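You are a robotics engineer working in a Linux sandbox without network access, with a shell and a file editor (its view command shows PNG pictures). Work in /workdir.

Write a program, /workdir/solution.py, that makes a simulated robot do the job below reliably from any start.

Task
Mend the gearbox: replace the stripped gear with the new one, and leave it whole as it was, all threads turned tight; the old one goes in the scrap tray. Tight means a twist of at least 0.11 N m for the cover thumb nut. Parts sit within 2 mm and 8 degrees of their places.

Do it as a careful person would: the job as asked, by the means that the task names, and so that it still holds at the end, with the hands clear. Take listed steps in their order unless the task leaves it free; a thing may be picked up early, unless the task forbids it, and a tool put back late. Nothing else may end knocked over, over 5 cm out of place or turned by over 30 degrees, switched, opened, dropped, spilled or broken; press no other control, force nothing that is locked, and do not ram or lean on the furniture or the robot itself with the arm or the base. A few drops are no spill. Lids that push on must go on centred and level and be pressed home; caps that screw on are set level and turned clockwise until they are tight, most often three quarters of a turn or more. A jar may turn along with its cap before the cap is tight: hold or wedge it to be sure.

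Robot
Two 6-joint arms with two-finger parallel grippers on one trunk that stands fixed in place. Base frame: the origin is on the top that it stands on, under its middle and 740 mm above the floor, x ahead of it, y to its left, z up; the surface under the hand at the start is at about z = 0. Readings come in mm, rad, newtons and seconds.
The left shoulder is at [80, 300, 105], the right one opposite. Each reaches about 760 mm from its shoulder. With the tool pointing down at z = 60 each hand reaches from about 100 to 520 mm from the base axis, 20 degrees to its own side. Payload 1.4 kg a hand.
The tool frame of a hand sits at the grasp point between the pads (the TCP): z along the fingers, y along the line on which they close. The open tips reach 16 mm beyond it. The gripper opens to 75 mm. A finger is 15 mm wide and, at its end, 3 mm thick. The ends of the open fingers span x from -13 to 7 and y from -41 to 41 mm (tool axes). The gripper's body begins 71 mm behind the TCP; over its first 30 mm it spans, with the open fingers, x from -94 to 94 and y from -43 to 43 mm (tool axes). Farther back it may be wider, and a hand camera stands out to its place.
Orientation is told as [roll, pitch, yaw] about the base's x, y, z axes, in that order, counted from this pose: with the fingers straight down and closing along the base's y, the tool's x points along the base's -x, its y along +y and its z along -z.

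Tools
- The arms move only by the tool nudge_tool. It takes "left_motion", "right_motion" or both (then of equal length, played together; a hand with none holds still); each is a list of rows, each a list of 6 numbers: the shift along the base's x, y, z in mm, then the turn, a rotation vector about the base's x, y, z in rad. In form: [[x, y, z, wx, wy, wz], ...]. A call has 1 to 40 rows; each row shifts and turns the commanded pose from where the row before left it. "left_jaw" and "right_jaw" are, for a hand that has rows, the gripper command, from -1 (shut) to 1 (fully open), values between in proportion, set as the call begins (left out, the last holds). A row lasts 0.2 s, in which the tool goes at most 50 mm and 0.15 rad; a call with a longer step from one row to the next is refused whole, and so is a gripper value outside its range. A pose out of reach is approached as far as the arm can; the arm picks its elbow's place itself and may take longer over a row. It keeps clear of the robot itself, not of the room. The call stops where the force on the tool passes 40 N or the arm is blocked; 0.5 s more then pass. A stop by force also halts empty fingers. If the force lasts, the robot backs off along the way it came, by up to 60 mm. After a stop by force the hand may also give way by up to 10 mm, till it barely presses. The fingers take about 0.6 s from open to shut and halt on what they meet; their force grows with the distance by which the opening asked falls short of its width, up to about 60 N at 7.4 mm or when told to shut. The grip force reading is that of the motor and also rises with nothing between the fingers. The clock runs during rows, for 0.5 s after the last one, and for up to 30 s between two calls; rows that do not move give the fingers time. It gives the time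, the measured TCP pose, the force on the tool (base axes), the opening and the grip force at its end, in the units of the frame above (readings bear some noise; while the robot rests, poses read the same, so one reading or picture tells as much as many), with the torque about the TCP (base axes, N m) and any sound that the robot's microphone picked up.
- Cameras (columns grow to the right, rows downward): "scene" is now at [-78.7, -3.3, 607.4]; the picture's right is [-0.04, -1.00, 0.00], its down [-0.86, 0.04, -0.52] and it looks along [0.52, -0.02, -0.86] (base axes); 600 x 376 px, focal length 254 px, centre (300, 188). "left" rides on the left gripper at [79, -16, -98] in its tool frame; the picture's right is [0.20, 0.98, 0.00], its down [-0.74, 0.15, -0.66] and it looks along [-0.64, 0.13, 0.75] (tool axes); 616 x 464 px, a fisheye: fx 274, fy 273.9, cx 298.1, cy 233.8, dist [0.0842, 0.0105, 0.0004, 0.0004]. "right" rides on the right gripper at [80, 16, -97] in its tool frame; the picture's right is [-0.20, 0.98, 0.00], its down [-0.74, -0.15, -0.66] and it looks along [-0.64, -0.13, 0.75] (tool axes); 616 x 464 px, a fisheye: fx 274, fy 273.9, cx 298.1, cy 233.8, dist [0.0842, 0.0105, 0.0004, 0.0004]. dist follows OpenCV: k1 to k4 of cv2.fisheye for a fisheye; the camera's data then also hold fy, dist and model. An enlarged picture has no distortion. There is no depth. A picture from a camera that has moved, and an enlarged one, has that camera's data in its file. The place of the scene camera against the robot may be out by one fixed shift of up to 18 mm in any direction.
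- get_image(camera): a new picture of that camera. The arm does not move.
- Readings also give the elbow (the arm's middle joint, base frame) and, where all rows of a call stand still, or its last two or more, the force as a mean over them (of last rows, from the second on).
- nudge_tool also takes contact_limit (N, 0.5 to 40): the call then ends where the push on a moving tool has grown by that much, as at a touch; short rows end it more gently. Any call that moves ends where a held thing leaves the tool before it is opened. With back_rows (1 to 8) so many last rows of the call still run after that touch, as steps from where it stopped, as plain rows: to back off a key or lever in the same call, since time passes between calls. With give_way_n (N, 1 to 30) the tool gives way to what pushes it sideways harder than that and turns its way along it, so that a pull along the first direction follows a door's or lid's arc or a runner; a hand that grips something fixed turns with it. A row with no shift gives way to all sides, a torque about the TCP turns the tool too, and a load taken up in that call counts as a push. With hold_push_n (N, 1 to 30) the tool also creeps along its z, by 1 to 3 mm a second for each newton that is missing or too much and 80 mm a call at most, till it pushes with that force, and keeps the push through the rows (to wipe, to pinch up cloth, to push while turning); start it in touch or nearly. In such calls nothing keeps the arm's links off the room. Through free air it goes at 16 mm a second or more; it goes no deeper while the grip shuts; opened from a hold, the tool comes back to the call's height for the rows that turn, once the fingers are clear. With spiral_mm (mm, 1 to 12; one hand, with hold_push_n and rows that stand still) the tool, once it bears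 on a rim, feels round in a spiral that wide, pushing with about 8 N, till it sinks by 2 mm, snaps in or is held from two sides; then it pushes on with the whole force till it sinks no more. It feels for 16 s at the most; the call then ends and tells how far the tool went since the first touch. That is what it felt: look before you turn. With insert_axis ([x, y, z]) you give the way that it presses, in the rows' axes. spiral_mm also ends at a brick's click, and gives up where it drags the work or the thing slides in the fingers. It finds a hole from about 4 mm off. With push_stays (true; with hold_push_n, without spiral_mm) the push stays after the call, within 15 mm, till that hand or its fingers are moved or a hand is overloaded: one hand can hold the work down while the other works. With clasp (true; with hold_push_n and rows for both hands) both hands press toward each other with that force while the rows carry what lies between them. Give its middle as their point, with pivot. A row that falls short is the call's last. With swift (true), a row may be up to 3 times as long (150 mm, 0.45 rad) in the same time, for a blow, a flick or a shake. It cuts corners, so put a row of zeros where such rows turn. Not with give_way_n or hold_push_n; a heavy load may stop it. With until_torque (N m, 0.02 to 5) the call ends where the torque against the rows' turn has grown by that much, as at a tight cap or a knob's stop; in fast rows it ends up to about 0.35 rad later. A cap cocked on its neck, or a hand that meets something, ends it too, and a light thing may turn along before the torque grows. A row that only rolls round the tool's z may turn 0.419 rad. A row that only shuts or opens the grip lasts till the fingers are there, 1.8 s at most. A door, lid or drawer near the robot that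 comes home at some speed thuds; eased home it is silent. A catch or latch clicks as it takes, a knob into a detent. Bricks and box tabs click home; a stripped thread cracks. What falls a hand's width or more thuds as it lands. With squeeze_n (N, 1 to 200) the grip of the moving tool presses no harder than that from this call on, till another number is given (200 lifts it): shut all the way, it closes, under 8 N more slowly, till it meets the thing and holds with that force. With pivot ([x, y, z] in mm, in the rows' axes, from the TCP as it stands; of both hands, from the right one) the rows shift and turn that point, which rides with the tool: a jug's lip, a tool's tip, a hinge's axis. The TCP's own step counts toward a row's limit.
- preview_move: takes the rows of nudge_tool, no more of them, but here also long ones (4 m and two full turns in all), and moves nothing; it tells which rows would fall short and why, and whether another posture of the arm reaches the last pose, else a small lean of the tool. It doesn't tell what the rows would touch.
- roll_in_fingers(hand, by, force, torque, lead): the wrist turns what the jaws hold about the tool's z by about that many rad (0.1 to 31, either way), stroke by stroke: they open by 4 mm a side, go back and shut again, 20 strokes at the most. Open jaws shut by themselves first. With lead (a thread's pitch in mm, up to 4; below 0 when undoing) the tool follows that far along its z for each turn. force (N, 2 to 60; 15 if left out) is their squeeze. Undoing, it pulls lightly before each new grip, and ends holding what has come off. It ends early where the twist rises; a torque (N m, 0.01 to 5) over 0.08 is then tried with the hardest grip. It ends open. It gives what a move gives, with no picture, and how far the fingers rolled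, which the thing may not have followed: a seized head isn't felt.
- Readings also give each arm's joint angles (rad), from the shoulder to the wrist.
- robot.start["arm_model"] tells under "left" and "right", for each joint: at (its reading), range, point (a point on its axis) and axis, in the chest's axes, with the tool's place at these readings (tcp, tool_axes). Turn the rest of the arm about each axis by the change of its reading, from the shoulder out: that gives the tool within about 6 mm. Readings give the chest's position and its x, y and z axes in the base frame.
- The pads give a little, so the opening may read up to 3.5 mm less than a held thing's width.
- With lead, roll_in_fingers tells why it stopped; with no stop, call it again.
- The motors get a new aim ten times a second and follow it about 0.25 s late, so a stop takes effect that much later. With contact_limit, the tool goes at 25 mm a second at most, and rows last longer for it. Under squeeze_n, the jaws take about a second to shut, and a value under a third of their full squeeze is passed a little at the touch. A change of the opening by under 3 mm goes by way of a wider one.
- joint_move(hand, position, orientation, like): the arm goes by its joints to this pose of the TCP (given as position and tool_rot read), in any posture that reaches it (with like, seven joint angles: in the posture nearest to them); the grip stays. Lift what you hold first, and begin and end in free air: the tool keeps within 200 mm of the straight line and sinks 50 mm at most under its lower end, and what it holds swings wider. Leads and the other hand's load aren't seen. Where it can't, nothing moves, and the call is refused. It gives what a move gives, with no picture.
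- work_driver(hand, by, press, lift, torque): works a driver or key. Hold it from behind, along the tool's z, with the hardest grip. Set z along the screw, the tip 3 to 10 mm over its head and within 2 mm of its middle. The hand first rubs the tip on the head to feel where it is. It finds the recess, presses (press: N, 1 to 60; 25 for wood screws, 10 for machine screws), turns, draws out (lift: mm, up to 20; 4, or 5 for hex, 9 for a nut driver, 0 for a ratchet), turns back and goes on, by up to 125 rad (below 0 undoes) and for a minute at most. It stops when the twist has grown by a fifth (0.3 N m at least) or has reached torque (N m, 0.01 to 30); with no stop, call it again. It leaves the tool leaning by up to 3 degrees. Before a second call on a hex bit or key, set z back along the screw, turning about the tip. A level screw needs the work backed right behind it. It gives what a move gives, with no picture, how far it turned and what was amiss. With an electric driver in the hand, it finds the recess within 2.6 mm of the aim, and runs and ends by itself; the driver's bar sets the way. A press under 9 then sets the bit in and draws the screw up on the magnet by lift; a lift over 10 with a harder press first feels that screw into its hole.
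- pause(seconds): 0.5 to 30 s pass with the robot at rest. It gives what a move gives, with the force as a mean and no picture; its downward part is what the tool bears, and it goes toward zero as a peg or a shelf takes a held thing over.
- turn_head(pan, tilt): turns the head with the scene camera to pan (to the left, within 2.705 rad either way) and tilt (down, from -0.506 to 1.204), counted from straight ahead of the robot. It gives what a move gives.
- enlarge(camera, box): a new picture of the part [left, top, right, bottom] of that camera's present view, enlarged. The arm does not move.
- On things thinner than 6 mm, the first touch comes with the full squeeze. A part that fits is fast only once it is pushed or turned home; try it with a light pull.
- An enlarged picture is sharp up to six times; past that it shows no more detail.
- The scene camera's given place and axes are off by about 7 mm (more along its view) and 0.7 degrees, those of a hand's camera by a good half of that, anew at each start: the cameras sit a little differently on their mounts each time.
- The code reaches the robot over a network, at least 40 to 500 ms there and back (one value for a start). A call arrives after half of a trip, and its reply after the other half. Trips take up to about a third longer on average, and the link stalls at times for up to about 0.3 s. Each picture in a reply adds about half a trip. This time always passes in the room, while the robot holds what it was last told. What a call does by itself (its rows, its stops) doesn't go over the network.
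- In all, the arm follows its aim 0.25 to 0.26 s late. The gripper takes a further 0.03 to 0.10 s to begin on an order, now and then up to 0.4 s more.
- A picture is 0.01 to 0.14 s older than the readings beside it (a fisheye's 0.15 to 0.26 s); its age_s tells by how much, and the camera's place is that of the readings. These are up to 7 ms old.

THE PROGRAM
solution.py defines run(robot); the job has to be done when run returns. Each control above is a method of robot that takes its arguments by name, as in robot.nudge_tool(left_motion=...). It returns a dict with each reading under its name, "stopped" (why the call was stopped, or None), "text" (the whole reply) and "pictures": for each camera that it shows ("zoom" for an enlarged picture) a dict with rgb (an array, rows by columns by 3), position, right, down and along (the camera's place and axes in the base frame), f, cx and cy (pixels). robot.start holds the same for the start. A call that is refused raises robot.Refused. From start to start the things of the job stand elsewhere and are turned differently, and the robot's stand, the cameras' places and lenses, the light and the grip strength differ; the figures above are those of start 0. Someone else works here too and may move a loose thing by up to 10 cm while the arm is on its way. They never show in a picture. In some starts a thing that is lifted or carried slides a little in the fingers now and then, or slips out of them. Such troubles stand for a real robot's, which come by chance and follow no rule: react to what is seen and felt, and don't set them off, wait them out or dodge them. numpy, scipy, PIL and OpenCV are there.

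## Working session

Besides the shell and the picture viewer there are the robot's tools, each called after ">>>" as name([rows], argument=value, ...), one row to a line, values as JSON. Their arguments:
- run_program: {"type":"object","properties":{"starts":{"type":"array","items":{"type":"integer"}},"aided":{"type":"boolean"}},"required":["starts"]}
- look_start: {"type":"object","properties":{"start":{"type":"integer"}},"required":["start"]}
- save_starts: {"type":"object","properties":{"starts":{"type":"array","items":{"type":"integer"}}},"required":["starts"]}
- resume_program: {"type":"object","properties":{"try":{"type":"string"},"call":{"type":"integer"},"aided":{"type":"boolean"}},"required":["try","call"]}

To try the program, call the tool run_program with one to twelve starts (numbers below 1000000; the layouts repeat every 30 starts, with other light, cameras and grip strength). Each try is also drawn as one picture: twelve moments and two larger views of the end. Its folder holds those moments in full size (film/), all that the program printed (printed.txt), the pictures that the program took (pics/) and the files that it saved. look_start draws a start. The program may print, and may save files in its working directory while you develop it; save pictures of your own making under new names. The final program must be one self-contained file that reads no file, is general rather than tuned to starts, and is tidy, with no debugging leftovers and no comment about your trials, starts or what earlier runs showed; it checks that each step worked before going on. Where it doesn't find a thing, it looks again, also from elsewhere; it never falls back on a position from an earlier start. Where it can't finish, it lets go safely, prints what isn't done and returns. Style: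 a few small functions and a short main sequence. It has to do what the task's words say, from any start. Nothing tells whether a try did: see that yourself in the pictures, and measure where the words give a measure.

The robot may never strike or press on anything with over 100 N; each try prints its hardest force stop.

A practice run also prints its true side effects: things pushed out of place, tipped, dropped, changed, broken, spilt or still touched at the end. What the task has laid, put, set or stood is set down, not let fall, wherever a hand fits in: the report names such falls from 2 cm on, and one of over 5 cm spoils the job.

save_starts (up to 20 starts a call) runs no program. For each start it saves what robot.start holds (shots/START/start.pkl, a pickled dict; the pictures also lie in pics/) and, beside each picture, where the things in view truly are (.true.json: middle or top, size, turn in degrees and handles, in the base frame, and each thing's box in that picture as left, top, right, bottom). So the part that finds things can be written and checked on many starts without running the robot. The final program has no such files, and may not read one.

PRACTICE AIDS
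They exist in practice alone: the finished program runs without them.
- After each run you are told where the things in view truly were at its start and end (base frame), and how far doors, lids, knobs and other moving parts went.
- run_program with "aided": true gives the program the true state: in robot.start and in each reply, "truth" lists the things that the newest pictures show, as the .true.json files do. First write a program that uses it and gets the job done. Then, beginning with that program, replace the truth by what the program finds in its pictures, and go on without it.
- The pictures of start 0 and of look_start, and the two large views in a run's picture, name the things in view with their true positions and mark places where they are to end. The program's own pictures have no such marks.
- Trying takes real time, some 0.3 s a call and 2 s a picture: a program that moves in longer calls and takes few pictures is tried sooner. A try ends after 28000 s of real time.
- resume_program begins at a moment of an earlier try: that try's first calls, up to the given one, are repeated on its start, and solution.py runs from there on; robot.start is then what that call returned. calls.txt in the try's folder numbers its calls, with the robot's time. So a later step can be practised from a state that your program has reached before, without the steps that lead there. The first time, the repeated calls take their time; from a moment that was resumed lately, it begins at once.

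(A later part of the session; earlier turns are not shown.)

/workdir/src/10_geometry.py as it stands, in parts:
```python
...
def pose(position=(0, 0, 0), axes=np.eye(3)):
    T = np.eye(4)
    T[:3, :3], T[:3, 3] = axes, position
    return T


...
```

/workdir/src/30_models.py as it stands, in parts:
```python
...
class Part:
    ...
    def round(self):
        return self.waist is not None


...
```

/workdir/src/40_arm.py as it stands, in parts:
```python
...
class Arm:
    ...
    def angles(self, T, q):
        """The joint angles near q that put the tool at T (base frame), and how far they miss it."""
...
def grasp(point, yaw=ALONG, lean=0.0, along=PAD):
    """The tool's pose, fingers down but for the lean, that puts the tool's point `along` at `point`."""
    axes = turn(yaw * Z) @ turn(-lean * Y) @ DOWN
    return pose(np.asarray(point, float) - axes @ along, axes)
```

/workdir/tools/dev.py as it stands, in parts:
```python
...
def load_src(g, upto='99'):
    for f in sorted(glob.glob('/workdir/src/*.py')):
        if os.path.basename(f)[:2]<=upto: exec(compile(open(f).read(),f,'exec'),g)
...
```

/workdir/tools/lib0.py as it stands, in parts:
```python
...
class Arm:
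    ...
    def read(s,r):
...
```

```bash
cd /workdir && cat src/70_steps.py src/80_main.py; cat build.sh tools/devrun.py tools/ed.py tools/exp_main.py
```

```text
# ---------------------------------------------------------------- the steps of the job

STROKE = np.radians(200)
NUT_GRIP, NUT_OPENING = 7 * Z, 27.0
TIGHT = 0.21                                    # N m; the job asks for 0.11, and the readings are coarse


def over(part, height, yaw=ALONG):
    """The tool's pose that holds the part upright over its seat, with its underside at this height."""
    return grasp(part.seat * (1, 1, 0) + height * Z, yaw, righting_lean(part.held), part.held[:3, 3])


def grip_fitted(bench, part):
    """Take hold of a part that sits in the gearbox."""
    arm, T = bench.arm, grasp(part.seat + (part.neck + 0.7) * Z)
    bench.reach(shifted(T, (100 - carry(T, PAD)[2]) * Z), jaw=part.width + 13)
    bench.look()
    arm.move(shifted(T, 10 * Z), pace=10)
    if not bench.look():
        raise Trouble("the gearbox was lost from sight")
    arm.move(shifted(T, 2 * Z), T, pace=4)
    arm.settle(T, 0.8)
    bench.close_on(part, pose(part.seat), part.width)


def lift_off(bench, part):
    """Draw a gear or the cover straight up off its pin or studs."""
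    grip_fitted(bench, part)
    arm, start = bench.arm, bench.arm.tool
    arm.move(*[shifted(start, h * Z) for h in np.linspace(0, STUD_TOP + 5 - part.seat[2], 6)[1:]], pace=4, free=False)
    if arm.carried[2] < STUD_TOP:
        raise Trouble(f"the {part.name} does not come off")
    part.fitted = False


def stroke_ends(arm, nut):
    """The yaws between which the wrist turns a nut, counterclockwise."""
    way = nut.seat - carry(inverse(arm.bench), arm.points[0])
    return np.arctan2(way[1], way[0]) + np.array([-0.5, 0.5]) * STROKE


def arc(point, start, end, along=PAD):
    """Poses of the tool that turn it about the vertical through a point."""
    return [grasp(point, yaw, along=along) for yaw in np.linspace(start, end, 7)[1:]]


def strokes(bench, nut, sense):
    """Set the open fingers round a nut for stroke after stroke, counterclockwise if `sense` is 1. Yields its yaws."""
    arm, point = bench.arm, nut.seat + NUT_GRIP
    start, end = stroke_ends(arm, nut)[::sense]
    middle = (start + end) / 2
    bench.reach(grasp(point + 16 * Z, end), jaw=NUT_OPENING)
    for yaws in [(end, middle), (middle, start)]:
        bench.look()
        arm.move(*arc(point + 16 * Z, *yaws)[1::2], swift=True)
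    bench.look()
    arm.move(grasp(point, start))
    for stroke in range(1, 25):
        arm.settle(grasp(point, start), 1.0, 2)
        yield start, end
        yaw = middle + wrapped(yaw_of(arm.tool) - middle)
        arm.move(grasp(point, yaw), *arc(point, yaw, start), jaw=NUT_OPENING, first=2, swift=True)
        if stroke % 3 == 0:
            bench.look()


def wind(arm, nut, start, end, squeeze):
    """Grip a nut on its stud and turn it."""
    arm.move(*arc(nut.seat + NUT_GRIP, start, end), jaw=0, squeeze=squeeze, first=5, swift=True, free=False)
    state(arm, 'turned') #dbg
    if abs(arm.gap - nut.width) > 2.5:
        nut.seen = nut.seat
        raise Trouble("the fingers missed the thumb nut")


def comes_up(arm):
    """Pull lightly, and tell whether the tool rises."""
    before = arm.tool
    arm.move(shifted(before, 4 * Z), shifted(before, 11 * Z), pace=4, free=False)
    note('pull', (arm.tool - before)[:3, 3], arm.force) #dbg
    return arm.tool[2, 3] - before[2, 3] > 4.5


def unscrew(bench, nut):
    """Undo a nut until a light pull lifts it."""
    arm = bench.arm
    for start, end in strokes(bench, nut, 1):
        wind(arm, nut, start, end, 40)
        held = inverse(arm.tool) @ pose(nut.seat + 4.3 * Z)
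        if comes_up(arm):
            nut.held, nut.gap, nut.fitted, arm.load = pose(PAD * X + held[2, 3] * Z, DOWN), arm.gap, False, nut
            return
    raise Trouble("the thumb nut does not come off")


def tighten(arm, nut, start, idle):
    """Turn a nut on in small steps. Tells whether it came tight; `idle` is the twist that the wrist reads anyway."""
    arm.jaws(0, 200, rest=2)
    twists = [0.0]
    for angle in np.radians(np.arange(5, 100, 5)):
        arm.move(grasp(nut.seat + NUT_GRIP, start - angle), free=False)
        twists.append(arm.torque[2] - idle)
        note('twist', np.degrees(angle).round(), round(twists[-1], 2), np.degrees(arm.lead[5]).round(2), arm.gap) #dbg
        if min(twists[-2:]) > TIGHT or twists[-1] > 1.6 * TIGHT:
            return abs(arm.gap - nut.width) < 2.5
    return False


def screw_down(bench, nut):
    """Run a started nut down its stud until it is snug, and tighten it."""
    arm, twists, snug = bench.arm, [0.08], False
    for start, end in strokes(bench, nut, -1):
        idle = np.percentile(twists, 35)
        if snug and tighten(arm, nut, start, idle):
            return bench.let_go()
        if not snug:
            wind(arm, nut, start, end, 30)
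            twists.append(arm.torque[2])
        snug = not snug and (twists[-1] > idle + 0.09 or len(twists) > 13)
    raise Trouble("the thumb nut does not come tight")


def scrap(bench, gear):
    """Set the held gear down in the middle of the tray."""
    views = bench.sweep(None)
    for _ in range(30):
        middle = bench.chart.tray()
        if middle is None:
            next(views, None)
            continue
        choices = [bench.release_at(gear, middle + 4 * Z, yaw) for yaw in np.radians([90, 45, 0, 135, -45, -90])]
        choices = [T for T in choices if bench.arm.margin(T, shifted(T, 50 * Z)) > 0.05]
        if not choices:
            break
        heights = bench.heights()
        T = max(choices, key=lambda T: min(bench.chart.clearance(heights, carry(T, OPEN_HAND[OPEN_HAND[:, 2] < -40])), 15))
        bench.reach(shifted(T, 50 * Z))
        bench.survey()
        note('tray', middle, bench.chart.tray(), truth(bench, 'scrap tray')) #dbg
        if bench.chart.tray() is not None and length(bench.chart.tray() - middle) < 10:
            bench.set_down(gear, shifted(T, bench.chart.tray() - middle))
            bench.survey()
            note('tray', bench.chart.tray(), truth(bench, 'scrap tray'), truth(bench, gear)) #dbg
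            if bench.chart.tray() is None or length((bench.chart.tray() - gear.seen)[:2]) < 25:
                return
            raise Trouble("the stripped gear is not in the tray")
    raise Trouble("the scrap tray was not found within reach")


def centre(bench, part, aim):
    """Bring the held part to a point by what the camera sees, the cover also in line with the gearbox."""
    arm = bench.arm
    for attempt in range(4):
        miss, askew = aim - arm.carried, 0 if part.round else -yaw_of(arm.tool @ part.held)
        if attempt == 3 or attempt and length([*miss * (1, 1, 0.3), 40 * askew]) < 0.6:
            return
        arm.creep(part.held[:3, 3], miss, askew)
        bench.look()


def thread_takes(arm, nut):
    """Turn the nut, pressed onto its stud, by one stroke. Tells whether it then holds against a light pull."""
    first, last = stroke_ends(arm, nut)
    point = nut.seat * (1, 1, 0) + (arm.carried[2] - 4) * Z
    arm.move(*arc(point, last, first, nut.held[:3, 3]), jaw=0, squeeze=35, free=False)
    if not comes_up(arm):
        return True
    arm.move(*arc(point + 10 * Z, first, last, nut.held[:3, 3]), swift=True)
    return False


def dab(bench, part, spread):
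    """Dab the held part onto its pin or stud, each time where the hole most likely is. Tells whether it went on."""
    arm, top = bench.arm, part.seat * (1, 1, 0) + part.entry * Z
    spots = 0.2 * np.dstack(np.meshgrid(*[np.arange(-15, 16)] * 2, [0]))
    odds, heights = np.exp(-0.5 * length(spots / (0.7 * spread, spread, 1)) ** 2), []
    for _ in range(int(6 * spread)):
        centre(bench, part, top + spots.reshape(-1, 3)[gaussian_filter(odds, 2).argmax()] + 2 * Z)
        note('aim', spots.reshape(-1, 3)[gaussian_filter(odds, 2).argmax()], 'at', arm.carried - top, np.degrees(yaw_of(arm.tool @ part.held)).round(2)) #dbg
        arm.dip(arm.carried[2] - part.entry + 7)
        note('dip', arm.carried - top, arm.force) #dbg
        if arm.carried[2] < part.entry - 2.5 and part not in bench.nuts:
            return True
        bench.look()
        note('landed', arm.carried - top, np.degrees(yaw_of(arm.tool @ part.held)).round(2), truth(bench, part)) #dbg
        odds *= 1 - 0.7 * np.exp(-2 * length(spots - (arm.carried - top) * (1, 1, 0)) ** 2)
        heights.append(arm.carried[2])
        if part not in bench.nuts:
            arm.dip(-2.5)
        elif thread_takes(arm, part):
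            return True
    part.held = shifted(part.held, np.clip(np.median(heights) - part.entry, -3, 3) * Z)
    return False


def find_hole(bench, part, yaw=ALONG):
    """Get the held part started on its pin or stud."""
    bench.reach(over(part, STUD_TOP + 7, yaw))
    bench.look()
    bench.gauge()
    for spread in (0.6, 0.8, 1.2, 1.6):
        bench.arm.move(over(part, part.entry + 7, yaw), pace=6)
        bench.look()
        bench.gauge()
        bench.arm.move(over(part, part.entry + 3, yaw))
        bench.look()
        if dab(bench, part, spread):
            return
    raise Trouble(f"the {part.name} does not find its place")


def seat(bench, part):
    """Put a gear or the cover onto its seat; where it catches, twist it a little."""
    arm = bench.arm
    find_hole(bench, part)
    for twist_by in (0, 0.15, -0.15, 0.3, -0.3, 0):
        arm.move(over(part, part.seat[2] - 4, ALONG + twist_by * part.round), pace=3, free=False, rest=2)
        bench.look()
        note('seat', part.name, arm.carried - part.seat, arm.force, truth(bench, part)) #dbg
        if arm.carried[2] < part.seat[2] + 2.5:
            part.fitted = True
            return bench.let_go()
    raise Trouble(f"the {part.name} does not go down")


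def remove(bench, part):
    """Take a part off the gearbox and lay it on the bench."""
    if part.fitted:
        (unscrew if part in bench.nuts else lift_off)(bench, part)
    if bench.arm.load:
        bench.park(part)
    if part.place is None:
        bench.find(part)


def discard(bench, gear):
    """Take the stripped gear off and put it in the scrap tray."""
    if gear.fitted:
        lift_off(bench, gear)
    if not bench.arm.load:
        bench.fetch(gear)
    scrap(bench, gear)


def fit(bench, part):
    """Fetch a gear or the cover and put it in its place."""
    if not part.fitted:
        bench.fetch(part)
        seat(bench, part)


def fasten(bench, nut):
    """Fetch a nut, start it on its stud and screw it tight."""
    if not nut.fitted:
        bench.fetch(nut)
        find_hole(bench, nut, stroke_ends(bench.arm, nut)[1])
        nut.fitted = True
        bench.let_go()
    screw_down(bench, nut)


def recover(bench, part):
    """After a trouble: get the hand clear and empty, and see whether the part is in its place."""
    arm = bench.arm
    if arm.load and not arm.holds:
        part.seen, part.place, arm.load = arm.carried, None, None
    if arm.load:
        bench.rise()
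        bench.survey()
        part.fitted = False
        return bench.park(part)
    bench.let_go()
    if part.place is None:
        part.fitted = bench.sits(part)


def persist(bench, step, part):
    """Do a step, and take it up again after each trouble."""
    trouble = None
    for _ in range(6):
        try:
            if trouble:
                recover(bench, part)
            return step(bench, part)
        except (Trouble, bench.arm.robot.Refused) as error:
            trouble = error
            note('TROUBLE', step.__name__, error, truth(bench, part)) #dbg
    raise Trouble(trouble)


def withdraw(bench):
    """Let go, if need be after laying down what is held, and take the hand clear."""
    arm = bench.arm
    try:
        if arm.load:
            recover(bench, arm.load)
    except (Trouble, arm.robot.Refused) as trouble:
        print(f"Could not lay the part down: {trouble}")
    arm.load = None
    bench.travel(shifted(inverse(arm.bench) @ arm.home, 30 * Z))


def run(robot):
    bench = Bench(robot)
    steps = [(remove, part) for part in (*bench.nuts, bench.cover, bench.output)] + [(discard, bench.old)]
    steps += [(fit, part) for part in (bench.new, bench.output, bench.cover)] + [(fasten, nut) for nut in bench.nuts]
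    try:
        bench.find_gearbox()
        while steps:
            persist(bench, *steps[0])
            checkpoint(bench, f'{steps[0][0].__name__} {steps[0][1].name}') #dbg
            steps.pop(0)
        print("The gearbox is mended.")
    except (Trouble, robot.Refused) as trouble:
        print(f"Stopped: {trouble}. Not done:", ", ".join(f"{step.__name__} the {part.name}" for step, part in steps))
        note('FAILED', trouble) #dbg
    withdraw(bench)
#!/bin/bash
# usage: build.sh [checkpoint.pkl]
cat src/[1-8]*.py tools/devrun.py > solution.py
if [ -n "$1" ]; then echo "BLOB='$(base64 -w0 $1)'" >> solution.py; else echo "BLOB=None" >> solution.py; fi
cat exp.py >> solution.py
python3 -c "import ast;ast.parse(open('solution.py').read())"
python3 -m pyflakes solution.py 2>/dev/null | head
# development wrapper: records replies, pictures and checkpoints
import pickle as _pickle, time as _time, traceback as _tb
np.set_printoptions(precision=2,suppress=True,linewidth=200)
_NOTES=open('notes.txt','w')
_CALLS=[0]
_SPY=[None]
def note(*a):
    print(f'[{_CALLS[0]}]',*a,file=_NOTES,flush=True)
class Spy:
    def __init__(s,robot): s._r=robot;s.start=robot.start;s.Refused=robot.Refused;s.truth=robot.start.get('truth');s.G=None;s.last=robot.start;s.seen();_SPY[0]=s
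    def seen(s):
        for t in s.truth or []:
            if t['name']=='gear cover' and s.G is None: s.G=np.array(t['centre'])*[1,1,0]
    def __getattr__(s,name):
        def call(**kw):
            r=getattr(s._r,name)(**kw);_CALLS[0]+=1
            if r.get('truth') is not None: s.truth=r['truth'];s.seen()
            std=('stopped','text','time_s','truth','pictures','chest position','chest axes','head pan, tilt','arm_model')
            ex={k:v for k,v in r.items() if k not in std and not k.startswith(('left_','right_')) and 'joints allow' not in k}
            ex.pop('stops so far',0)
            if name=='nudge_tool' and (ex or r['stopped']): note('   !!',str(r['stopped'])[:90],{k:str(v)[:90] for k,v in ex.items() if 'stopped' not in k})
            s.last=r
            return r
        return call
_NAMES={'thumb nut':'cover thumb nut','cover':'gear cover','output gear':'steel output gear'}
def truth(b,part):
    s=_SPY[0];n=part if isinstance(part,str) else _NAMES.get(part.name,part.name)
    if s.G is None: return ''
    return 'TRUE '+' '.join(f"{(np.array(t['centre'])-s.G).astype(int)}t{t['tilt']}" for t in s.truth or [] if t['name']==n and 'centre' in t and 'tilt' in t)
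def deg(e): return np.r_[e[:3],np.degrees(e[3:])]
def state(a,tag=''):
    T=a.tool;note(tag,'t',a.reply['time_s'],'p',T[:3,3],'rpy',np.degrees(Rotation.from_matrix(T[:3,:3]@DOWN).as_euler('xyz')).round(1),'F',a.force,'T',a.torque,'gap',a.gap)
_SHOTS=open('shots.pkl','wb')
_picture=Arm.picture
def _logged_picture(a,*args,**kw):
    p=_picture(a,*args,**kw);d=dict(list(_SPY[0].last['pictures'].values())[-1]);d['rgb']=cv2.imencode('.png',np.asarray(d['rgb'],np.uint8))[1]
    _pickle.dump(dict(call=_CALLS[0],data=d,hand=a.hand,tool=a.tool,camera=a.camera,gap=a.gap,q=a.q,bench=a.bench,truth=_SPY[0].truth,G=_SPY[0].G,cast=Picture.cast,load=a.load and (a.load.name,a.load.held)),_SHOTS);_SHOTS.flush()
    return p
Arm.picture=_logged_picture
def _parts(b): return [*b.nuts,b.cover,b.output,b.old,b.new]
def checkpoint(b,tag=''):
    import zlib
    a=b.arm;d={k:v for k,v in a.__dict__.items() if k not in('robot','lens','load','reply')}
    P=[{k:getattr(p,k) for k in('fitted','place','held','gap','seen')} for p in _parts(b)]
    load=_parts(b).index(a.load) if a.load else None
    open(f'cp{_CALLS[0]}.pkl','wb').write(zlib.compress(_pickle.dumps((_CALLS[0],d,P,load,b.chart.__dict__,Picture.cast,_SPY[0].G))));note('CHECKPOINT',tag,'t',a.reply['time_s'],'real',_time.strftime('%H:%M:%S'))
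def blank(robot):
    b=Bench.__new__(Bench);init=Arm.__init__;Arm.__init__=lambda s,r,h:None;b.__init__(robot);Arm.__init__=init
    a=b.arm;a.robot=robot;a.hand='right';a.load=None;return b
def _lens(robot):
    return Picture(dict(rgb=np.zeros((464,616,3)),right=X,down=Y,along=Z,position=0*X,f=274.,fy=273.9,cx=298.1,cy=233.8,dist=np.array([0.0842,0.0105,0.0004,0.0004]),model='fisheye'))
def restore(robot,blob):
    import base64,zlib
    n,d,P,load,chart,Picture.cast,_SPY[0].G=_pickle.loads(zlib.decompress(base64.b64decode(blob)));_CALLS[0]=n
    b=blank(robot);a=b.arm;a.__dict__.update(d);b.chart.__dict__.update(chart);a.lens=_lens(robot)
    for p,v in zip(_parts(b),P): p.__dict__.update(v)
    a.load=None if load is None else _parts(b)[load];a.take(robot.start)
    return b
_TAKES=open('takes.pkl','wb')
_command=Arm.command
def _logged_command(a,*args,**kw):
    try: return _command(a,*args,**kw)
    finally: _pickle.dump(dict(call=_CALLS[0],t=a.reply['time_s'],q=a.q,lead=a.lead,F=a.force,T=a.torque,J=a.chain(a.q)[1],tool=a.tool,gap=a.gap,stopped=a.reply['stopped'],goal=args[0][-1],wanted=args[1][-1],stick=a.stick,free=kw.get('free',True)),_TAKES);_TAKES.flush()
Arm.command=_logged_command
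def guarded(f):
    def run(robot):
        try: f(Spy(robot))
        except Exception: note(_tb.format_exc()[-900:])
        note('END t',_SPY[0].last.get('time_s'),'real',_time.strftime('%H:%M:%S'))
    return run
def sub(f,a,b):
    s=open(f).read();assert s.count(a)==1,(f,a,s.count(a));open(f,'w').write(s.replace(a,b))
def cut(f,a,z,b=''):
    s=open(f).read();i=s.index(a);j=s.index(z,i+1) if z else len(s);open(f,'w').write(s[:i]+b+s[j:])
g,v,m,a,si,b,st,ma=['/workdir/src/'+n for n in('10_geometry.py','20_vision.py','30_models.py','40_arm.py','50_sight.py','60_bench.py','70_steps.py','80_main.py')]
run=guarded(run)
```

```bash
cd /workdir && ls runs | tail -30; grep -n -E "turned|twist|TROUBLE|!!|CHECKPOINT" runs/033_start0/notes.txt | tail -60 | cut -c1-220
```

```text
024_start21
025_start21
026_start21
027_start21
028_start21
029_start21
030_start0
030_start10
030_start11
030_start12
030_start2
030_start3
030_start5
030_start6
030_start8
030_start9
031_start1
032_start1
033_start0
033_start1
033_start10
033_start16
033_start17
033_start26
033_start27
033_start28
033_start4
033_start5
033_start7
033_start8
12:[25] turned t 50.5 p [ -1.3  -38.48 103.48] rpy [  0.4  -0.7 127.8] F [3.  0.1 2.2] T [ 0.08 -0.06 -0.09] gap 13.9
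14:[30] turned t 65.3 p [  0.09 -40.38 104.41] rpy [ -0.   -0.4 127.9] F [5.3 2.6 3.4] T [-0.06  0.23 -0.06] gap 14.8
16:[33] turned t 77.9 p [  0.31 -40.29 103.12] rpy [  0.7  -0.7 127.7] F [3.8 3.2 1.8] T [-0.01 -0.05 -0.08] gap 14.1
19:[38] turned t 92.6 p [ -0.49 -39.95 104.08] rpy [  0.2  -0.8 127.9] F [5.3 4.4 2.3] T [-0.09  0.16 -0.08] gap 14.7
21:[41] turned t 105.0 p [ -0.29 -39.66 103.77] rpy [  0.2  -0.7 127.8] F [1.1 0.8 0.9] T [ 0.01 -0.03 -0.05] gap 14.4
23:[44] turned t 117.3 p [  0.12 -40.07 103.48] rpy [  0.4  -0.5 127.4] F [4.6 2.4 1.3] T [ 0.04  0.03 -0.06] gap 14.3
26:[48] turned t 131.3 p [ -0.44 -39.54 103.71] rpy [  0.1  -0.8 127.6] F [4.7 2.9 3.2] T [-0.05  0.13 -0.06] gap 14.6
28:[51] turned t 143.9 p [ -0.23 -39.85 103.1 ] rpy [  0.3  -0.5 127.7] F [4.7 2.7 1.3] T [ 0.11 -0.08 -0.06] gap 13.9
30:[54] turned t 157.0 p [ -0.06 -40.55 104.01] rpy [  0.4  -0.4 127.6] F [4.7 3.9 1.8] T [-0.06  0.   -0.1 ] gap 14.7
33:[59] turned t 171.5 p [ -0.56 -40.25 104.16] rpy [  0.6  -0.4 127.4] F [-0.1  0.7  1. ] T [ 0.03 -0.27 -0.14] gap 14.3
35:[63] turned t 184.7 p [ -0.35 -40.42 104.59] rpy [ -0.2  -0.9 127.6] F [2.9 2.1 0.9] T [ 0.03  0.07 -0.04] gap 14.8
38:[71] CHECKPOINT remove thumb nut t 200.2 real 20:25:36
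42:[81] turned t 221.9 p [ -2.04  44.46 104.  ] rpy [  0.8  -0.4 139.6] F [3.9 4.3 1.8] T [-0.06  0.02 -0.07] gap 14.2
44:[85] turned t 235.7 p [ -0.65  43.59 105.55] rpy [  0.3  -0.6 139.8] F [3.9 4.6 2.6] T [-0.08  0.15 -0.06] gap 14.5
46:[90] turned t 250.4 p [ -1.32  43.76 103.64] rpy [  0.6  -0.7 139.6] F [3.3 4.1 1.3] T [ 0.15 -0.04 -0.11] gap 14.5
49:[94] turned t 264.6 p [ -1.55  43.71 103.22] rpy [  0.6  -0.6 139.7] F [4.7 3.5 0.4] T [ 0.17 -0.08 -0.1 ] gap 14.5
51:[97] turned t 276.9 p [ -1.86  44.41 103.9 ] rpy [  0.9  -0.5 139.3] F [ 3.7  2.  -1.2] T [ 0.22 -0.14 -0.03] gap 15.0
53:[101] turned t 290.6 p [ -2.05  44.51 103.2 ] rpy [  1.1  -0.7 139.6] F [4.7 4.  1. ] T [ 0.08 -0.04 -0.08] gap 13.9
56:[107] turned t 306.8 p [ -0.92  43.59 103.8 ] rpy [  0.9  -0.6 139.3] F [3.8 6.1 2.8] T [-0.03  0.09 -0.12] gap 14.7
58:[112] turned t 321.3 p [ -1.95  44.81 105.78] rpy [  0.8  -0.9 139.5] F [6.2 6.1 4.2] T [ 0.    0.07 -0.04] gap 14.2
60:[116] turned t 334.7 p [ -0.82  43.49 104.  ] rpy [  0.4  -0.5 139.3] F [2.9 5.7 2.6] T [ 0.13 -0.19 -0.12] gap 14.7
63:[122] turned t 350.6 p [ -1.82  44.3  103.66] rpy [  0.6  -0.9 139.2] F [0.6 0.4 0.4] T [ 0.06  0.07 -0.02] gap 14.4
65:[126] turned t 364.0 p [ -1.71  44.11 103.58] rpy [  0.2  -1.1 139.3] F [4.6 3.7 1.7] T [ 0.    0.12 -0.04] gap 14.5
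68:[135] CHECKPOINT remove thumb nut t 380.9 real 20:29:13
73:[154] CHECKPOINT remove cover t 415.1 real 20:29:55
78:[171] CHECKPOINT remove output gear t 446.7 real 20:30:38
85:[192] CHECKPOINT discard stripped gear t 482.3 real 20:31:25
110:[245] CHECKPOINT fit new gear t 575.4 real 20:35:33
134:[299] CHECKPOINT fit output gear t 674.8 real 20:39:36
151:[332] CHECKPOINT fit cover t 728.4 real 20:41:41
171:[373] turned t 803.0 p [  1.94 -45.51 102.23] rpy [  0.2  -0.9 -71.2] F [5.6 2.1 1.8] T [-0.24  0.25  0.07] gap 13.9
172:[376] turned t 814.6 p [  1.71 -44.19 103.81] rpy [  0.1  -0.9 -71.1] F [4.5 1.7 2. ] T [-0.21  0.19  0.11] gap 14.9
173:[380] turned t 827.0 p [  1.32 -44.49 103.51] rpy [ -0.   -0.9 -71.2] F [3.1 0.7 1.5] T [-0.03 -0.05  0.07] gap 14.0
175:[383] turned t 838.3 p [  1.28 -44.28 103.32] rpy [ -0.1  -0.7 -70.7] F [8.4 2.6 3.2] T [-0.19  0.23 -0.01] gap 14.6
176:[387] turned t 850.9 p [  1.46 -44.96 105.43] rpy [  0.   -1.1 -71. ] F [4.1 1.6 3.2] T [-0.19  0.08  0.07] gap 14.3
177:[389] turned t 861.4 p [  1.58 -44.68 103.6 ] rpy [ -0.6  -1.  -70.5] F [4.7 1.3 0.7] T [-0.12  0.02  0.02] gap 14.4
179:[392] turned t 873.3 p [  1.9  -45.03 104.26] rpy [ -0.4  -0.9 -70.7] F [2.5 1.6 1.6] T [-0.07 -0.03  0.08] gap 14.6
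180:[394] turned t 883.2 p [  1.7  -44.83 104.16] rpy [ -0.3  -0.8 -70.8] F [5.6 3.7 1.4] T [-0.05 -0.03  0.05] gap 14.3
181:[396] turned t 893.3 p [  1.51 -44.64 103.55] rpy [ -0.4  -0.9 -70.9] F [4.7 1.8 1.1] T [ 0.01 -0.06  0.07] gap 15.1
183:[399] turned t 904.6 p [  1.9  -45.01 103.  ] rpy [ -0.5  -1.1 -70.5] F [4.1 2.1 0.7] T [-0.06 -0.09  0.09] gap 14.0
184:[402]    !! stopped in row 17 (right hand): the held thing left the tool; the commanded pose is now th {}
185:[402] turned t 915.2 p [ 13.71 -46.51 103.01] rpy [ -0.5  -3.3 -14.6] F [-2.5 -1.8 -1.4] T [-0.04 -0.08 -0.05] gap 0.0
186:[402] TROUBLE fasten the fingers missed the thumb nut TRUE [-78  29   7]t0 [  0 -42  87]t0
193:[416]    !! stopped in row 17 (right hand): the held thing left the tool; the commanded pose is now th {}
194:[416] turned t 950.2 p [ 12.5  -48.61 103.5 ] rpy [ -1.   -3.2 -22.6] F [ 0.8  0.7 -1.2] T [-0.03 -0.05 -0.05] gap 0.0
195:[416] TROUBLE fasten the fingers missed the thumb nut TRUE [-78  29   7]t0 [  0 -42  87]t0
202:[430]    !! stopped in row 14 (right hand): the held thing left the tool; the commanded pose is now th {}
203:[430] turned t 984.3 p [ 13.56 -37.82 103.88] rpy [-0.9 -2.9 27.3] F [-4.6 -3.4 -3. ] T [-0.01 -0.11 -0.1 ] gap 0.2
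204:[430] TROUBLE fasten the fingers missed the thumb nut TRUE [-78  29   7]t0 [  0 -42  87]t0
211:[443]    !! stopped in row 14 (right hand): the held thing left the tool; the commanded pose is now th {}
212:[443] turned t 1015.8 p [ 14.01 -37.76 104.48] rpy [-0.7 -3.4 29.8] F [-1.5 -0.8 -0.7] T [ 0.01 -0.1  -0.09] gap 0.2
213:[443] TROUBLE fasten the fingers missed the thumb nut TRUE [-78  29   7]t0 [  0 -42  87]t0
220:[457]    !! stopped in row 15 (right hand): the held thing left the tool; the commanded pose is now th {}
221:[457] turned t 1048.2 p [ 14.61 -37.67 103.41] rpy [ 0.  -3.3 19.4] F [2.1 1.3 1.5] T [-0.05 -0.06 -0.07] gap 0.3
222:[457] TROUBLE fasten the fingers missed the thumb nut TRUE [-78  29   7]t0 [  0 -42  87]t0
229:[472]    !! stopped in row 14 (right hand): the held thing left the tool; the commanded pose is now th {}
230:[472] turned t 1081.8 p [ 14.42 -39.2  103.99] rpy [-1.2 -3.3 27.2] F [-2.5 -1.6 -2. ] T [-0.09 -0.04 -0.11] gap 0.0
231:[472] TROUBLE fasten the fingers missed the thumb nut TRUE [-78  29   7]t0 [  0 -42  87]t0
```

```bash
cd /workdir && d=$(ls -d runs/030_start* | head -1); grep -n -E "turned|twist|TROUBLE|!!|CHECKPOINT" $d/notes.txt | tail -90 | cut -c1-200
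```

```text
260:[406]    !! None {'stops so far': '30, the hardest at 69 N'}
261:[407]    !! None {'stops so far': '30, the hardest at 69 N'}
262:[408]    !! None {'stops so far': '30, the hardest at 69 N'}
266:[411]    !! None {'stops so far': '30, the hardest at 69 N'}
269:[415]    !! stopped in row 17 (right hand): the force on the tool passed its limit at 44 N (the readings are from after the stop); the commanded pose is now the measured one {'stops so far': '31, 
270:[416]    !! stopped in row 2 (right hand): the force on the tool passed its limit at 46 N (the readings are from after the stop); the commanded pose is now the measured one {'stops so far': '32, t
271:[417]    !! stopped in row 2 (right hand): the force on the tool passed its limit at 47 N (the readings are from after the stop); the commanded pose is now the measured one {'stops so far': '33, t
272:[419]    !! None {'stops so far': '33, the hardest at 69 N'}
273:[420]    !! None {'stops so far': '33, the hardest at 69 N'}
275:[423]    !! None {'stops so far': '33, the hardest at 69 N'}
276:[425]    !! None {'stops so far': '33, the hardest at 69 N'}
278:[428]    !! None {'stops so far': '33, the hardest at 69 N'}
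279:[430]    !! None {'stops so far': '33, the hardest at 69 N'}
280:[432]    !! None {'stops so far': '33, the hardest at 69 N'}
281:[433]    !! None {'stops so far': '33, the hardest at 69 N'}
283:[436]    !! stopped in row 14 (right hand): the force on the tool passed its limit at 48 N (the readings are from after the stop); the commanded pose is now the measured one {'stops so far': '34, 
284:[437]    !! stopped in row 2 (right hand): the force on the tool passed its limit at 44 N (the readings are from after the stop); the commanded pose is now the measured one {'stops so far': '35, t
285:[438]    !! stopped in row 2 (right hand): the force on the tool passed its limit at 43 N (the readings are from after the stop); the commanded pose is now the measured one {'stops so far': '36, t
286:[440]    !! stopped in row 6 (right hand): the force on the tool passed its limit at 42 N (the readings are from after the stop); the commanded pose is now the measured one {'stops so far': '37, t
287:[441]    !! stopped in row 7 (right hand): the force on the tool passed its limit at 40 N (the readings are from after the stop); the commanded pose is now the measured one {'stops so far': '38, t
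288:[442]    !! None {'right hand out of reach, approached as far as the arm can': 'row 1 (row 1: joint 4 at its end (1 is at the shoulder); short by 29.0 mm and 0.087 rad)', 'stops so far': '38, the 
289:[444]    !! None {'right hand out of reach, approached as far as the arm can': 'row 2 (row 2: joint 4 at its end (1 is at the shoulder); short by 15.0 mm and 0.052 rad)', 'stops so far': '38, the 
290:[445]    !! None {'right hand out of reach, approached as far as the arm can': 'row 1 (row 1: joint 4 at its end (1 is at the shoulder); short by 30.0 mm and 0.105 rad)', 'stops so far': '38, the 
291:[446]    !! None {'right hand out of reach, approached as far as the arm can': 'row 1 (row 1: joint 4 at its end (1 is at the shoulder); short by 29.0 mm and 0.105 rad)', 'stops so far': '38, the 
292:[448]    !! None {'right hand out of reach, approached as far as the arm can': 'row 2 (row 2: joint 4 at its end (1 is at the shoulder); short by 14.0 mm and 0.052 rad)', 'stops so far': '38, the 
293:[449]    !! None {'right hand out of reach, approached as far as the arm can': 'row 1 (row 1: joint 4 at its end (1 is at the shoulder); short by 29.0 mm and 0.035 rad)', 'stops so far': '38, the 
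294:[450]    !! None {'right hand out of reach, approached as far as the arm can': 'row 1 (row 1: joint 4 at its end (1 is at the shoulder); short by 31.0 mm and 0.035 rad)', 'stops so far': '38, the 
295:[452]    !! None {'right hand out of reach, approached as far as the arm can': 'row 2 (row 2: joint 4 at its end (1 is at the shoulder); short by 15.0 mm and 0.052 rad)', 'stops so far': '38, the 
296:[453]    !! None {'right hand out of reach, approached as far as the arm can': 'row 1 (row 1: joint 4 at its end (1 is at the shoulder); short by 27.0 mm and 0.105 rad)', 'stops so far': '38, the 
297:[454]    !! None {'right hand out of reach, approached as far as the arm can': 'row 1 (row 1: joint 4 at its end (1 is at the shoulder); short by 26.0 mm and 0.105 rad)', 'stops so far': '38, the 
298:[456]    !! None {'right hand out of reach, approached as far as the arm can': 'row 2 (row 2: joint 4 at its end (1 is at the shoulder); short by 15.0 mm and 0.052 rad)', 'stops so far': '38, the 
299:[457]    !! None {'stops so far': '38, the hardest at 69 N'}
300:[459]    !! None {'stops so far': '38, the hardest at 69 N'}
301:[461]    !! None {'stops so far': '38, the hardest at 69 N'}
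303:[464]    !! None {'stops so far': '38, the hardest at 69 N'}
304:[466]    !! None {'stops so far': '38, the hardest at 69 N'}
306:[469]    !! None {'stops so far': '38, the hardest at 69 N'}
308:[472]    !! None {'stops so far': '38, the hardest at 69 N'}
310:[475]    !! None {'stops so far': '38, the hardest at 69 N'}
311:[476]    !! None {'stops so far': '38, the hardest at 69 N'}
312:[477]    !! None {'stops so far': '38, the hardest at 69 N'}
313:[479]    !! None {'stops so far': '38, the hardest at 69 N'}
314:[480]    !! None {'the right forearm leant on something, up to 5 N': '', 'stops so far': '38, the hardest at 69 N'}
315:[481]    !! None {'stops so far': '38, the hardest at 69 N'}
317:[484]    !! None {'the right forearm leant on something, up to 6 N': '', 'stops so far': '38, the hardest at 69 N'}
318:[485]    !! None {'stops so far': '38, the hardest at 69 N'}
319:[486] TROUBLE remove the thumb nut was not found TRUE [-1 15 88]t90 [-74 -19   7]t0
320:[487]    !! None {'stops so far': '38, the hardest at 69 N'}
321:[488]    !! None {'stops so far': '38, the hardest at 69 N'}
322:[489]    !! None {'stops so far': '38, the hardest at 69 N'}
326:[492]    !! None {'stops so far': '38, the hardest at 69 N'}
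329:[496]    !! stopped in row 17 (right hand): the force on the tool passed its limit at 44 N (the readings are from after the stop); the commanded pose is now the measured one {'stops so far': '39, 
330:[497]    !! stopped in row 2 (right hand): the force on the tool passed its limit at 49 N (the readings are from after the stop); the commanded pose is now the measured one {'stops so far': '40, t
331:[498]    !! stopped in row 2 (right hand): the force on the tool passed its limit at 48 N (the readings are from after the stop); the commanded pose is now the measured one {'stops so far': '41, t
332:[500]    !! None {'stops so far': '41, the hardest at 69 N'}
333:[501]    !! None {'stops so far': '41, the hardest at 69 N'}
335:[504]    !! None {'stops so far': '41, the hardest at 69 N'}
336:[506]    !! None {'stops so far': '41, the hardest at 69 N'}
337:[507]    !! None {'stops so far': '41, the hardest at 69 N'}
338:[509]    !! None {'stops so far': '41, the hardest at 69 N'}
341:[513]    !! stopped in row 15 (right hand): the force on the tool passed its limit at 75 N (the readings are from after the stop); the commanded pose is now the measured one {'stops so far': '42, 
342:[514]    !! stopped in row 2 (right hand): the force on the tool passed its limit at 53 N (the readings are from after the stop); the commanded pose is now the measured one {'stops so far': '43, t
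343:[515]    !! stopped in row 2 (right hand): the force on the tool passed its limit at 44 N (the readings are from after the stop); the commanded pose is now the measured one {'stops so far': '44, t
344:[517]    !! stopped in row 7 (right hand): the force on the tool passed its limit at 40 N (the readings are from after the stop); the commanded pose is now the measured one {'stops so far': '45, t
345:[518]    !! None {'right hand out of reach, approached as far as the arm can': 'row 1 (row 1: joint 4 at its end (1 is at the shoulder); short by 28.0 mm and 0.052 rad)', 'stops so far': '45, the 
346:[519]    !! None {'right hand out of reach, approached as far as the arm can': 'row 1 (row 1: joint 4 at its end (1 is at the shoulder); short by 27.0 mm and 0.052 rad)', 'stops so far': '45, the 
347:[521]    !! stopped in row 5 (right hand): the force on the tool passed its limit at 47 N (the readings are from after the stop); the commanded pose is now the measured one {'stops so far': '46, t
348:[522]    !! stopped in row 3 (right hand): the force on the tool passed its limit at 57 N (the readings are from after the stop); the commanded pose is now the measured one {'stops so far': '47, t
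349:[523]    !! stopped in row 3 (right hand): the force on the tool passed its limit at 46 N (the readings are from after the stop); the commanded pose is now the measured one {'stops so far': '48, t
350:[525]    !! None {'stops so far': '48, the hardest at 75 N'}
351:[526]    !! None {'stops so far': '48, the hardest at 75 N'}
356:[532]    !! None {'stops so far': '48, the hardest at 75 N'}
358:[535]    !! None {'stops so far': '48, the hardest at 75 N'}
359:[537]    !! None {'stops so far': '48, the hardest at 75 N'}
360:[539]    !! None {'stops so far': '48, the hardest at 75 N'}
362:[542]    !! None {'stops so far': '48, the hardest at 75 N'}
363:[544]    !! None {'stops so far': '48, the hardest at 75 N'}
365:[547]    !! None {'stops so far': '48, the hardest at 75 N'}
367:[550]    !! None {'stops so far': '48, the hardest at 75 N'}
369:[553]    !! None {'stops so far': '48, the hardest at 75 N'}
370:[554]    !! None {'stops so far': '48, the hardest at 75 N'}
371:[555]    !! None {'stops so far': '48, the hardest at 75 N'}
372:[557]    !! None {'the right forearm leant on something, up to 5 N': '', 'stops so far': '48, the hardest at 75 N'}
373:[558]    !! None {'the right forearm leant on something, up to 8 N': '', 'stops so far': '48, the hardest at 75 N'}
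375:[561]    !! None {'the right forearm leant on something, up to 7 N': '', 'stops so far': '48, the hardest at 75 N'}
376:[562]    !! None {'stops so far': '48, the hardest at 75 N'}
377:[563] TROUBLE remove the thumb nut was not found TRUE [-1 15 88]t90 [-74 -19   7]t0
379:[564]    !! None {'stops so far': '48, the hardest at 75 N'}
380:[565]    !! None {'stops so far': '48, the hardest at 75 N'}
381:[566]    !! None {'stops so far': '48, the hardest at 75 N'}
```

```bash
cd /workdir && cat tools/dev.py | head -60; ls shots | head -40 | tr '\n' ' '
```

```text
import glob, json, pickle, os, sys
import numpy as np, cv2
np.set_printoptions(precision=2,suppress=True,linewidth=220)
def load_src(g, upto='99'):
    for f in sorted(glob.glob('/workdir/src/*.py')):
        if os.path.basename(f)[:2]<=upto: exec(compile(open(f).read(),f,'exec'),g)
def loadpic(png):
    d=json.load(open(png[:-4]+'.json'));d['rgb']=cv2.imread(png)[...,::-1].copy();return d
def draw(pic,uvs,scale=2,crop=None):
    im=cv2.resize(pic.rgb[...,::-1].astype(np.uint8),None,fx=scale,fy=scale,interpolation=cv2.INTER_CUBIC)
    cols=[(0,0,255),(255,0,255),(0,255,255),(255,255,0),(0,255,0)]
    for k,uv in enumerate(uvs):
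        for p in (np.asarray(uv).reshape(-1,2)+.5)*scale-.5:
            if np.all(np.abs(p)<1e4): cv2.circle(im,(int(p[0]*16),int(p[1]*16)),16,cols[k%5],-1,cv2.LINE_AA,4)
    if crop is not None: im=im[int(crop[1]*scale):int(crop[3]*scale),int(crop[0]*scale):int(crop[2]*scale)]
    return im
def grid(ims,cols,out='/workdir/view/a.png'):
    h=max(i.shape[0] for i in ims);w=max(i.shape[1] for i in ims);rows=(len(ims)+cols-1)//cols
    m=np.zeros((h*rows,w*min(cols,len(ims)),3),np.uint8)
    for k,i in enumerate(ims): m[k//cols*h:k//cols*h+i.shape[0],k%cols*w:k%cols*w+i.shape[1]]=i
    cv2.imwrite(out,m)
def label(im,t):
    im=np.ascontiguousarray(im);cv2.putText(im,t,(4,16),0,.5,(0,0,255),1,cv2.LINE_AA);return im
def plot(series,w=280,h=220,title='',lines=False):
    im=np.full((h,w,3),255,np.uint8)
    xs=np.concatenate([np.ravel(s[0]) for s in series]);ys=np.concatenate([np.ravel(s[1]) for s in series])
    x0,x1,y0,y1=xs.min(),xs.max()+1e-9,ys.min(),ys.max()+1e-9
    f=lambda x,y:(int(10+(x-x0)/(x1-x0)*(w-20)),int(h-20-(y-y0)/(y1-y0)*(h-45)))
    if y0<0<y1: cv2.line(im,f(x0,0),f(x1,0),(200,200,200))
    if x0<0<x1: cv2.line(im,f(0,y0),f(0,y1),(200,200,200))
    for s,c in zip(series,[(0,0,220),(220,0,0),(0,150,0),(0,0,0),(200,0,200),(0,180,220)]):
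        P=[f(x,y) for x,y in zip(*s)]
        for p in P: cv2.circle(im,p,2,c,-1)
        if lines:
            for p,q in zip(P,P[1:]): cv2.line(im,p,q,c)
    cv2.putText(im,f'{title} y[{y0:.2f},{y1:.2f}]',(3,14),0,.42,(0,0,0));cv2.putText(im,f'x[{x0:.2f},{x1:.2f}]',(3,h-4),0,.42,(0,0,0))
    return im
def shots(run):
    out=[];f=open(glob.glob(f'/workdir/runs/{run}*/shots.pkl')[0],'rb')
    while True:
        try: s=pickle.load(f)
        except Exception: break
        s['data']['rgb']=cv2.imdecode(s['data']['rgb'],1);out.append(s)
    return out
def takes(run):
    out=[];f=open(glob.glob(f'/workdir/runs/{run}*/takes.pkl')[0],'rb')
    while True:
        try: out.append(pickle.load(f))
        except Exception: break
    return out
0 1 10 11 12 13 14 15 16 17 18 19 2 20 21 22 23 24 25 26 27 28 29 3 4 5 6 7 8 9 
```

```bash
cd /workdir && grep -n -E "TROUBLE|!!|FAILED" runs/033_start5/notes.txt | cut -c1-200 | head -20; grep -n -E "TROUBLE|!!|FAILED|tray" runs/033_start8/notes.txt | cut -c1-200 | head -20
```

```text
231:[498]    !! stopped in row 16 (right hand): the held thing left the tool; the commanded pose is now th {}
233:[498] TROUBLE fasten the fingers missed the thumb nut TRUE [ 0 42 87]t0 [  0 -42  87]t0
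234:[503] TROUBLE fasten the arm did not get where it was sent TRUE [ 0 42 87]t0 [  0 -42  87]t0
235:[508] TROUBLE fasten the arm did not get where it was sent TRUE [ 0 42 87]t0 [  0 -42  87]t0
236:[513] TROUBLE fasten the arm did not get where it was sent TRUE [ 0 42 87]t0 [  0 -42  87]t0
237:[518] TROUBLE fasten the arm did not get where it was sent TRUE [ 0 42 87]t0 [  0 -42  87]t0
238:[523] TROUBLE fasten the arm did not get where it was sent TRUE [ 0 42 87]t0 [  0 -42  87]t0
239:[523] FAILED the arm did not get where it was sent
82:[170] tray [ -13.33 -241.33    0.  ] [ -16. -252.    0.] TRUE [ -19 -248   11]t0
83:[170] TROUBLE discard the scrap tray was not found within reach TRUE [ -13 -239   61]t0
89:[191] TROUBLE discard the scrap tray was not found within reach TRUE [  -7 -120   30]t0
95:[214] TROUBLE discard the scrap tray was not found within reach TRUE [ 83 -67  30]t0
101:[236] TROUBLE discard the scrap tray was not found within reach TRUE [ 82 -62  30]t0
107:[260] TROUBLE discard the scrap tray was not found within reach TRUE [ 80 -60  34]t0
113:[284] TROUBLE discard the scrap tray was not found within reach TRUE [ 84 -69  33]t0
114:[284] FAILED the scrap tray was not found within reach
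```

```bash
cd /workdir && cat > /tmp/marg.py <<'E'
import sys;sys.path.insert(0,'/workdir/tools')
from dev import *
def note(*a):pass
load_src(globals())
class R: pass
r=R();r.start=pickle.load(open('shots/5/start.pkl','rb'))
a=Arm(r,'right')
print(np.degrees(a.limits).round(1), np.degrees(a.zero))
for gx in (237,287,337):
  for gy in (-108,-158,-208):
    a.bench=pose((gx,gy,0));out=[]
    for z in (87.5,103.5,112):
      worst=0
      for y in (-42,0,42):
        for yaw in np.radians([-70,-20,30,90,130]):
            T=grasp((0,y,z),yaw);way=(a.bench@T)[:2,3]-a.points[0,:2]
            q,miss=a.angles(a.bench@T,np.r_[np.arctan2(way[1],way[0]),a.zero[1:]])
            if q[3]>worst: worst=q[3];w=(y,np.degrees(yaw).round())
      out.append((z,np.degrees(worst).round(1),w))
    print(gx,gy,out)
import zlib,glob
for f in sorted(glob.glob('runs/03[03]_*')):
    c=sorted(glob.glob(f+'/cp*.pkl'),key=lambda s:int(s.split('cp')[-1][:-4]))
    if not c: continue
    n,d,*_=pickle.loads(zlib.decompress(open(c[-1],'rb').read()))
    print(f,d['bench'][:3,3].round(),np.degrees(d['offsets']).round(1))
E
python3 /tmp/marg.py
```

```text
[[-148.  173.]
 [ -88.  118.]
 [   2.  175.]
 [ -88.   88.]
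 [   2.  178.]
 [-118.  118.]] [ 0.47 26.62 71.82 83.17 89.58  0.18]
237 -108 [(87.5, np.float64(72.4), (42, np.float64(30.0))), (103.5, np.float64(76.0), (42, np.float64(30.0))), (112, np.float64(77.9), (42, np.float64(30.0)))]
237 -158 [(87.5, np.float64(72.9), (-42, np.float64(130.0))), (103.5, np.float64(76.5), (-42, np.float64(130.0))), (112, np.float64(78.5), (-42, np.float64(130.0)))]
237 -208 [(87.5, np.float64(75.2), (-42, np.float64(130.0))), (103.5, np.float64(78.9), (-42, np.float64(130.0))), (112, np.float64(80.7), (-42, np.float64(130.0)))]
287 -108 [(87.5, np.float64(74.8), (42, np.float64(30.0))), (103.5, np.float64(78.5), (42, np.float64(30.0))), (112, np.float64(80.5), (42, np.float64(30.0)))]
287 -158 [(87.5, np.float64(72.5), (42, np.float64(30.0))), (103.5, np.float64(76.1), (42, np.float64(30.0))), (112, np.float64(78.0), (42, np.float64(30.0)))]
287 -208 [(87.5, np.float64(72.0), (-42, np.float64(130.0))), (103.5, np.float64(75.7), (-42, np.float64(130.0))), (112, np.float64(77.6), (-42, np.float64(130.0)))]
337 -108 [(87.5, np.float64(79.1), (42, np.float64(30.0))), (103.5, np.float64(82.9), (42, np.float64(30.0))), (112, np.float64(85.0), (42, np.float64(30.0)))]
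337 -158 [(87.5, np.float64(75.6), (42, np.float64(30.0))), (103.5, np.float64(79.3), (42, np.float64(30.0))), (112, np.float64(81.3), (42, np.float64(30.0)))]
337 -208 [(87.5, np.float64(73.5), (42, np.float64(30.0))), (103.5, np.float64(77.1), (42, np.float64(30.0))), (112, np.float64(79.1), (42, np.float64(30.0)))]
runs/030_start0 [ 333. -107.   -2.] [-0.2  0.5 -0.2  0.5 -0.9 -0.6]
runs/030_start10 [ 334. -108.   -1.] [-0.3  0.   0.2  0.2 -0.9 -1.3]
runs/030_start11 [ 326. -155.   -4.] [-0.5  1.  -0.1  2.2 -2.3 -0.5]
runs/030_start12 [ 349. -109.   -2.] [-0.4 -0.  -0.2 -3.  -1.4 -2.7]
runs/030_start2 [ 339. -113.   -2.] [-0.1 -0.6  0.9 -1.4  1.1 -2.2]
runs/030_start3 [ 337. -163.   -2.] [-0.2  0.1  0.   0.1  0.8 -3.2]
runs/030_start6 [ 334. -104.   -4.] [-0.2  0.7  0.   0.5 -1.7  0.5]
runs/030_start8 [ 347. -103.    2.] [-0.3 -0.5 -0.4 -2.2 -2.5  0.4]
runs/030_start9 [ 244. -213.   -2.] [-0.2  0.2 -0.2 -1.6  1.1 -2.9]
runs/033_start0 [ 335. -107.   -4.] [-0.1  0.8 -0.2  0.  -0.8 -0.1]
runs/033_start1 [ 229. -207.   -2.] [-0.4  0.8 -0.2  1.7 -1.4 -1.8]
runs/033_start10 [ 335. -108.   -5.] [-0.3  0.7  0.3 -0.2 -0.9 -1.1]
runs/033_start16 [ 233. -156.   -2.] [0.  0.5 0.1 0.5 0.  0.6]
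runs/033_start17 [ 337. -105.   -0.] [-0.  -0.3  0.2 -0.5 -0.8  1. ]
runs/033_start26 [ 335. -109.   -2.] [-0.3  0.2  0.3 -0.1 -0.4 -2. ]
runs/033_start27 [ 320. -110.   -2.] [-1.1  0.   1.   3.  -2.9 -5.2]
runs/033_start28 [ 335. -167.   -2.] [-0.3  0.3  0.1  0.6  1.7 -4.9]
runs/033_start4 [ 360. -113.   -3.] [ 0.   1.  -1.2 -4.9  1.2 -2.9]
runs/033_start5 [ 354. -104.   -3.] [ 0.5  1.2 -1.1 -3.5  0.7  3.4]
runs/033_start7 [ 339. -212.   -2.] [ 0.2  0.2 -0.1 -0.4  2.   0.1]
runs/033_start8 [ 349. -102.    1.] [-0.2 -0.2 -0.4 -2.6 -2.5  0.8]
```

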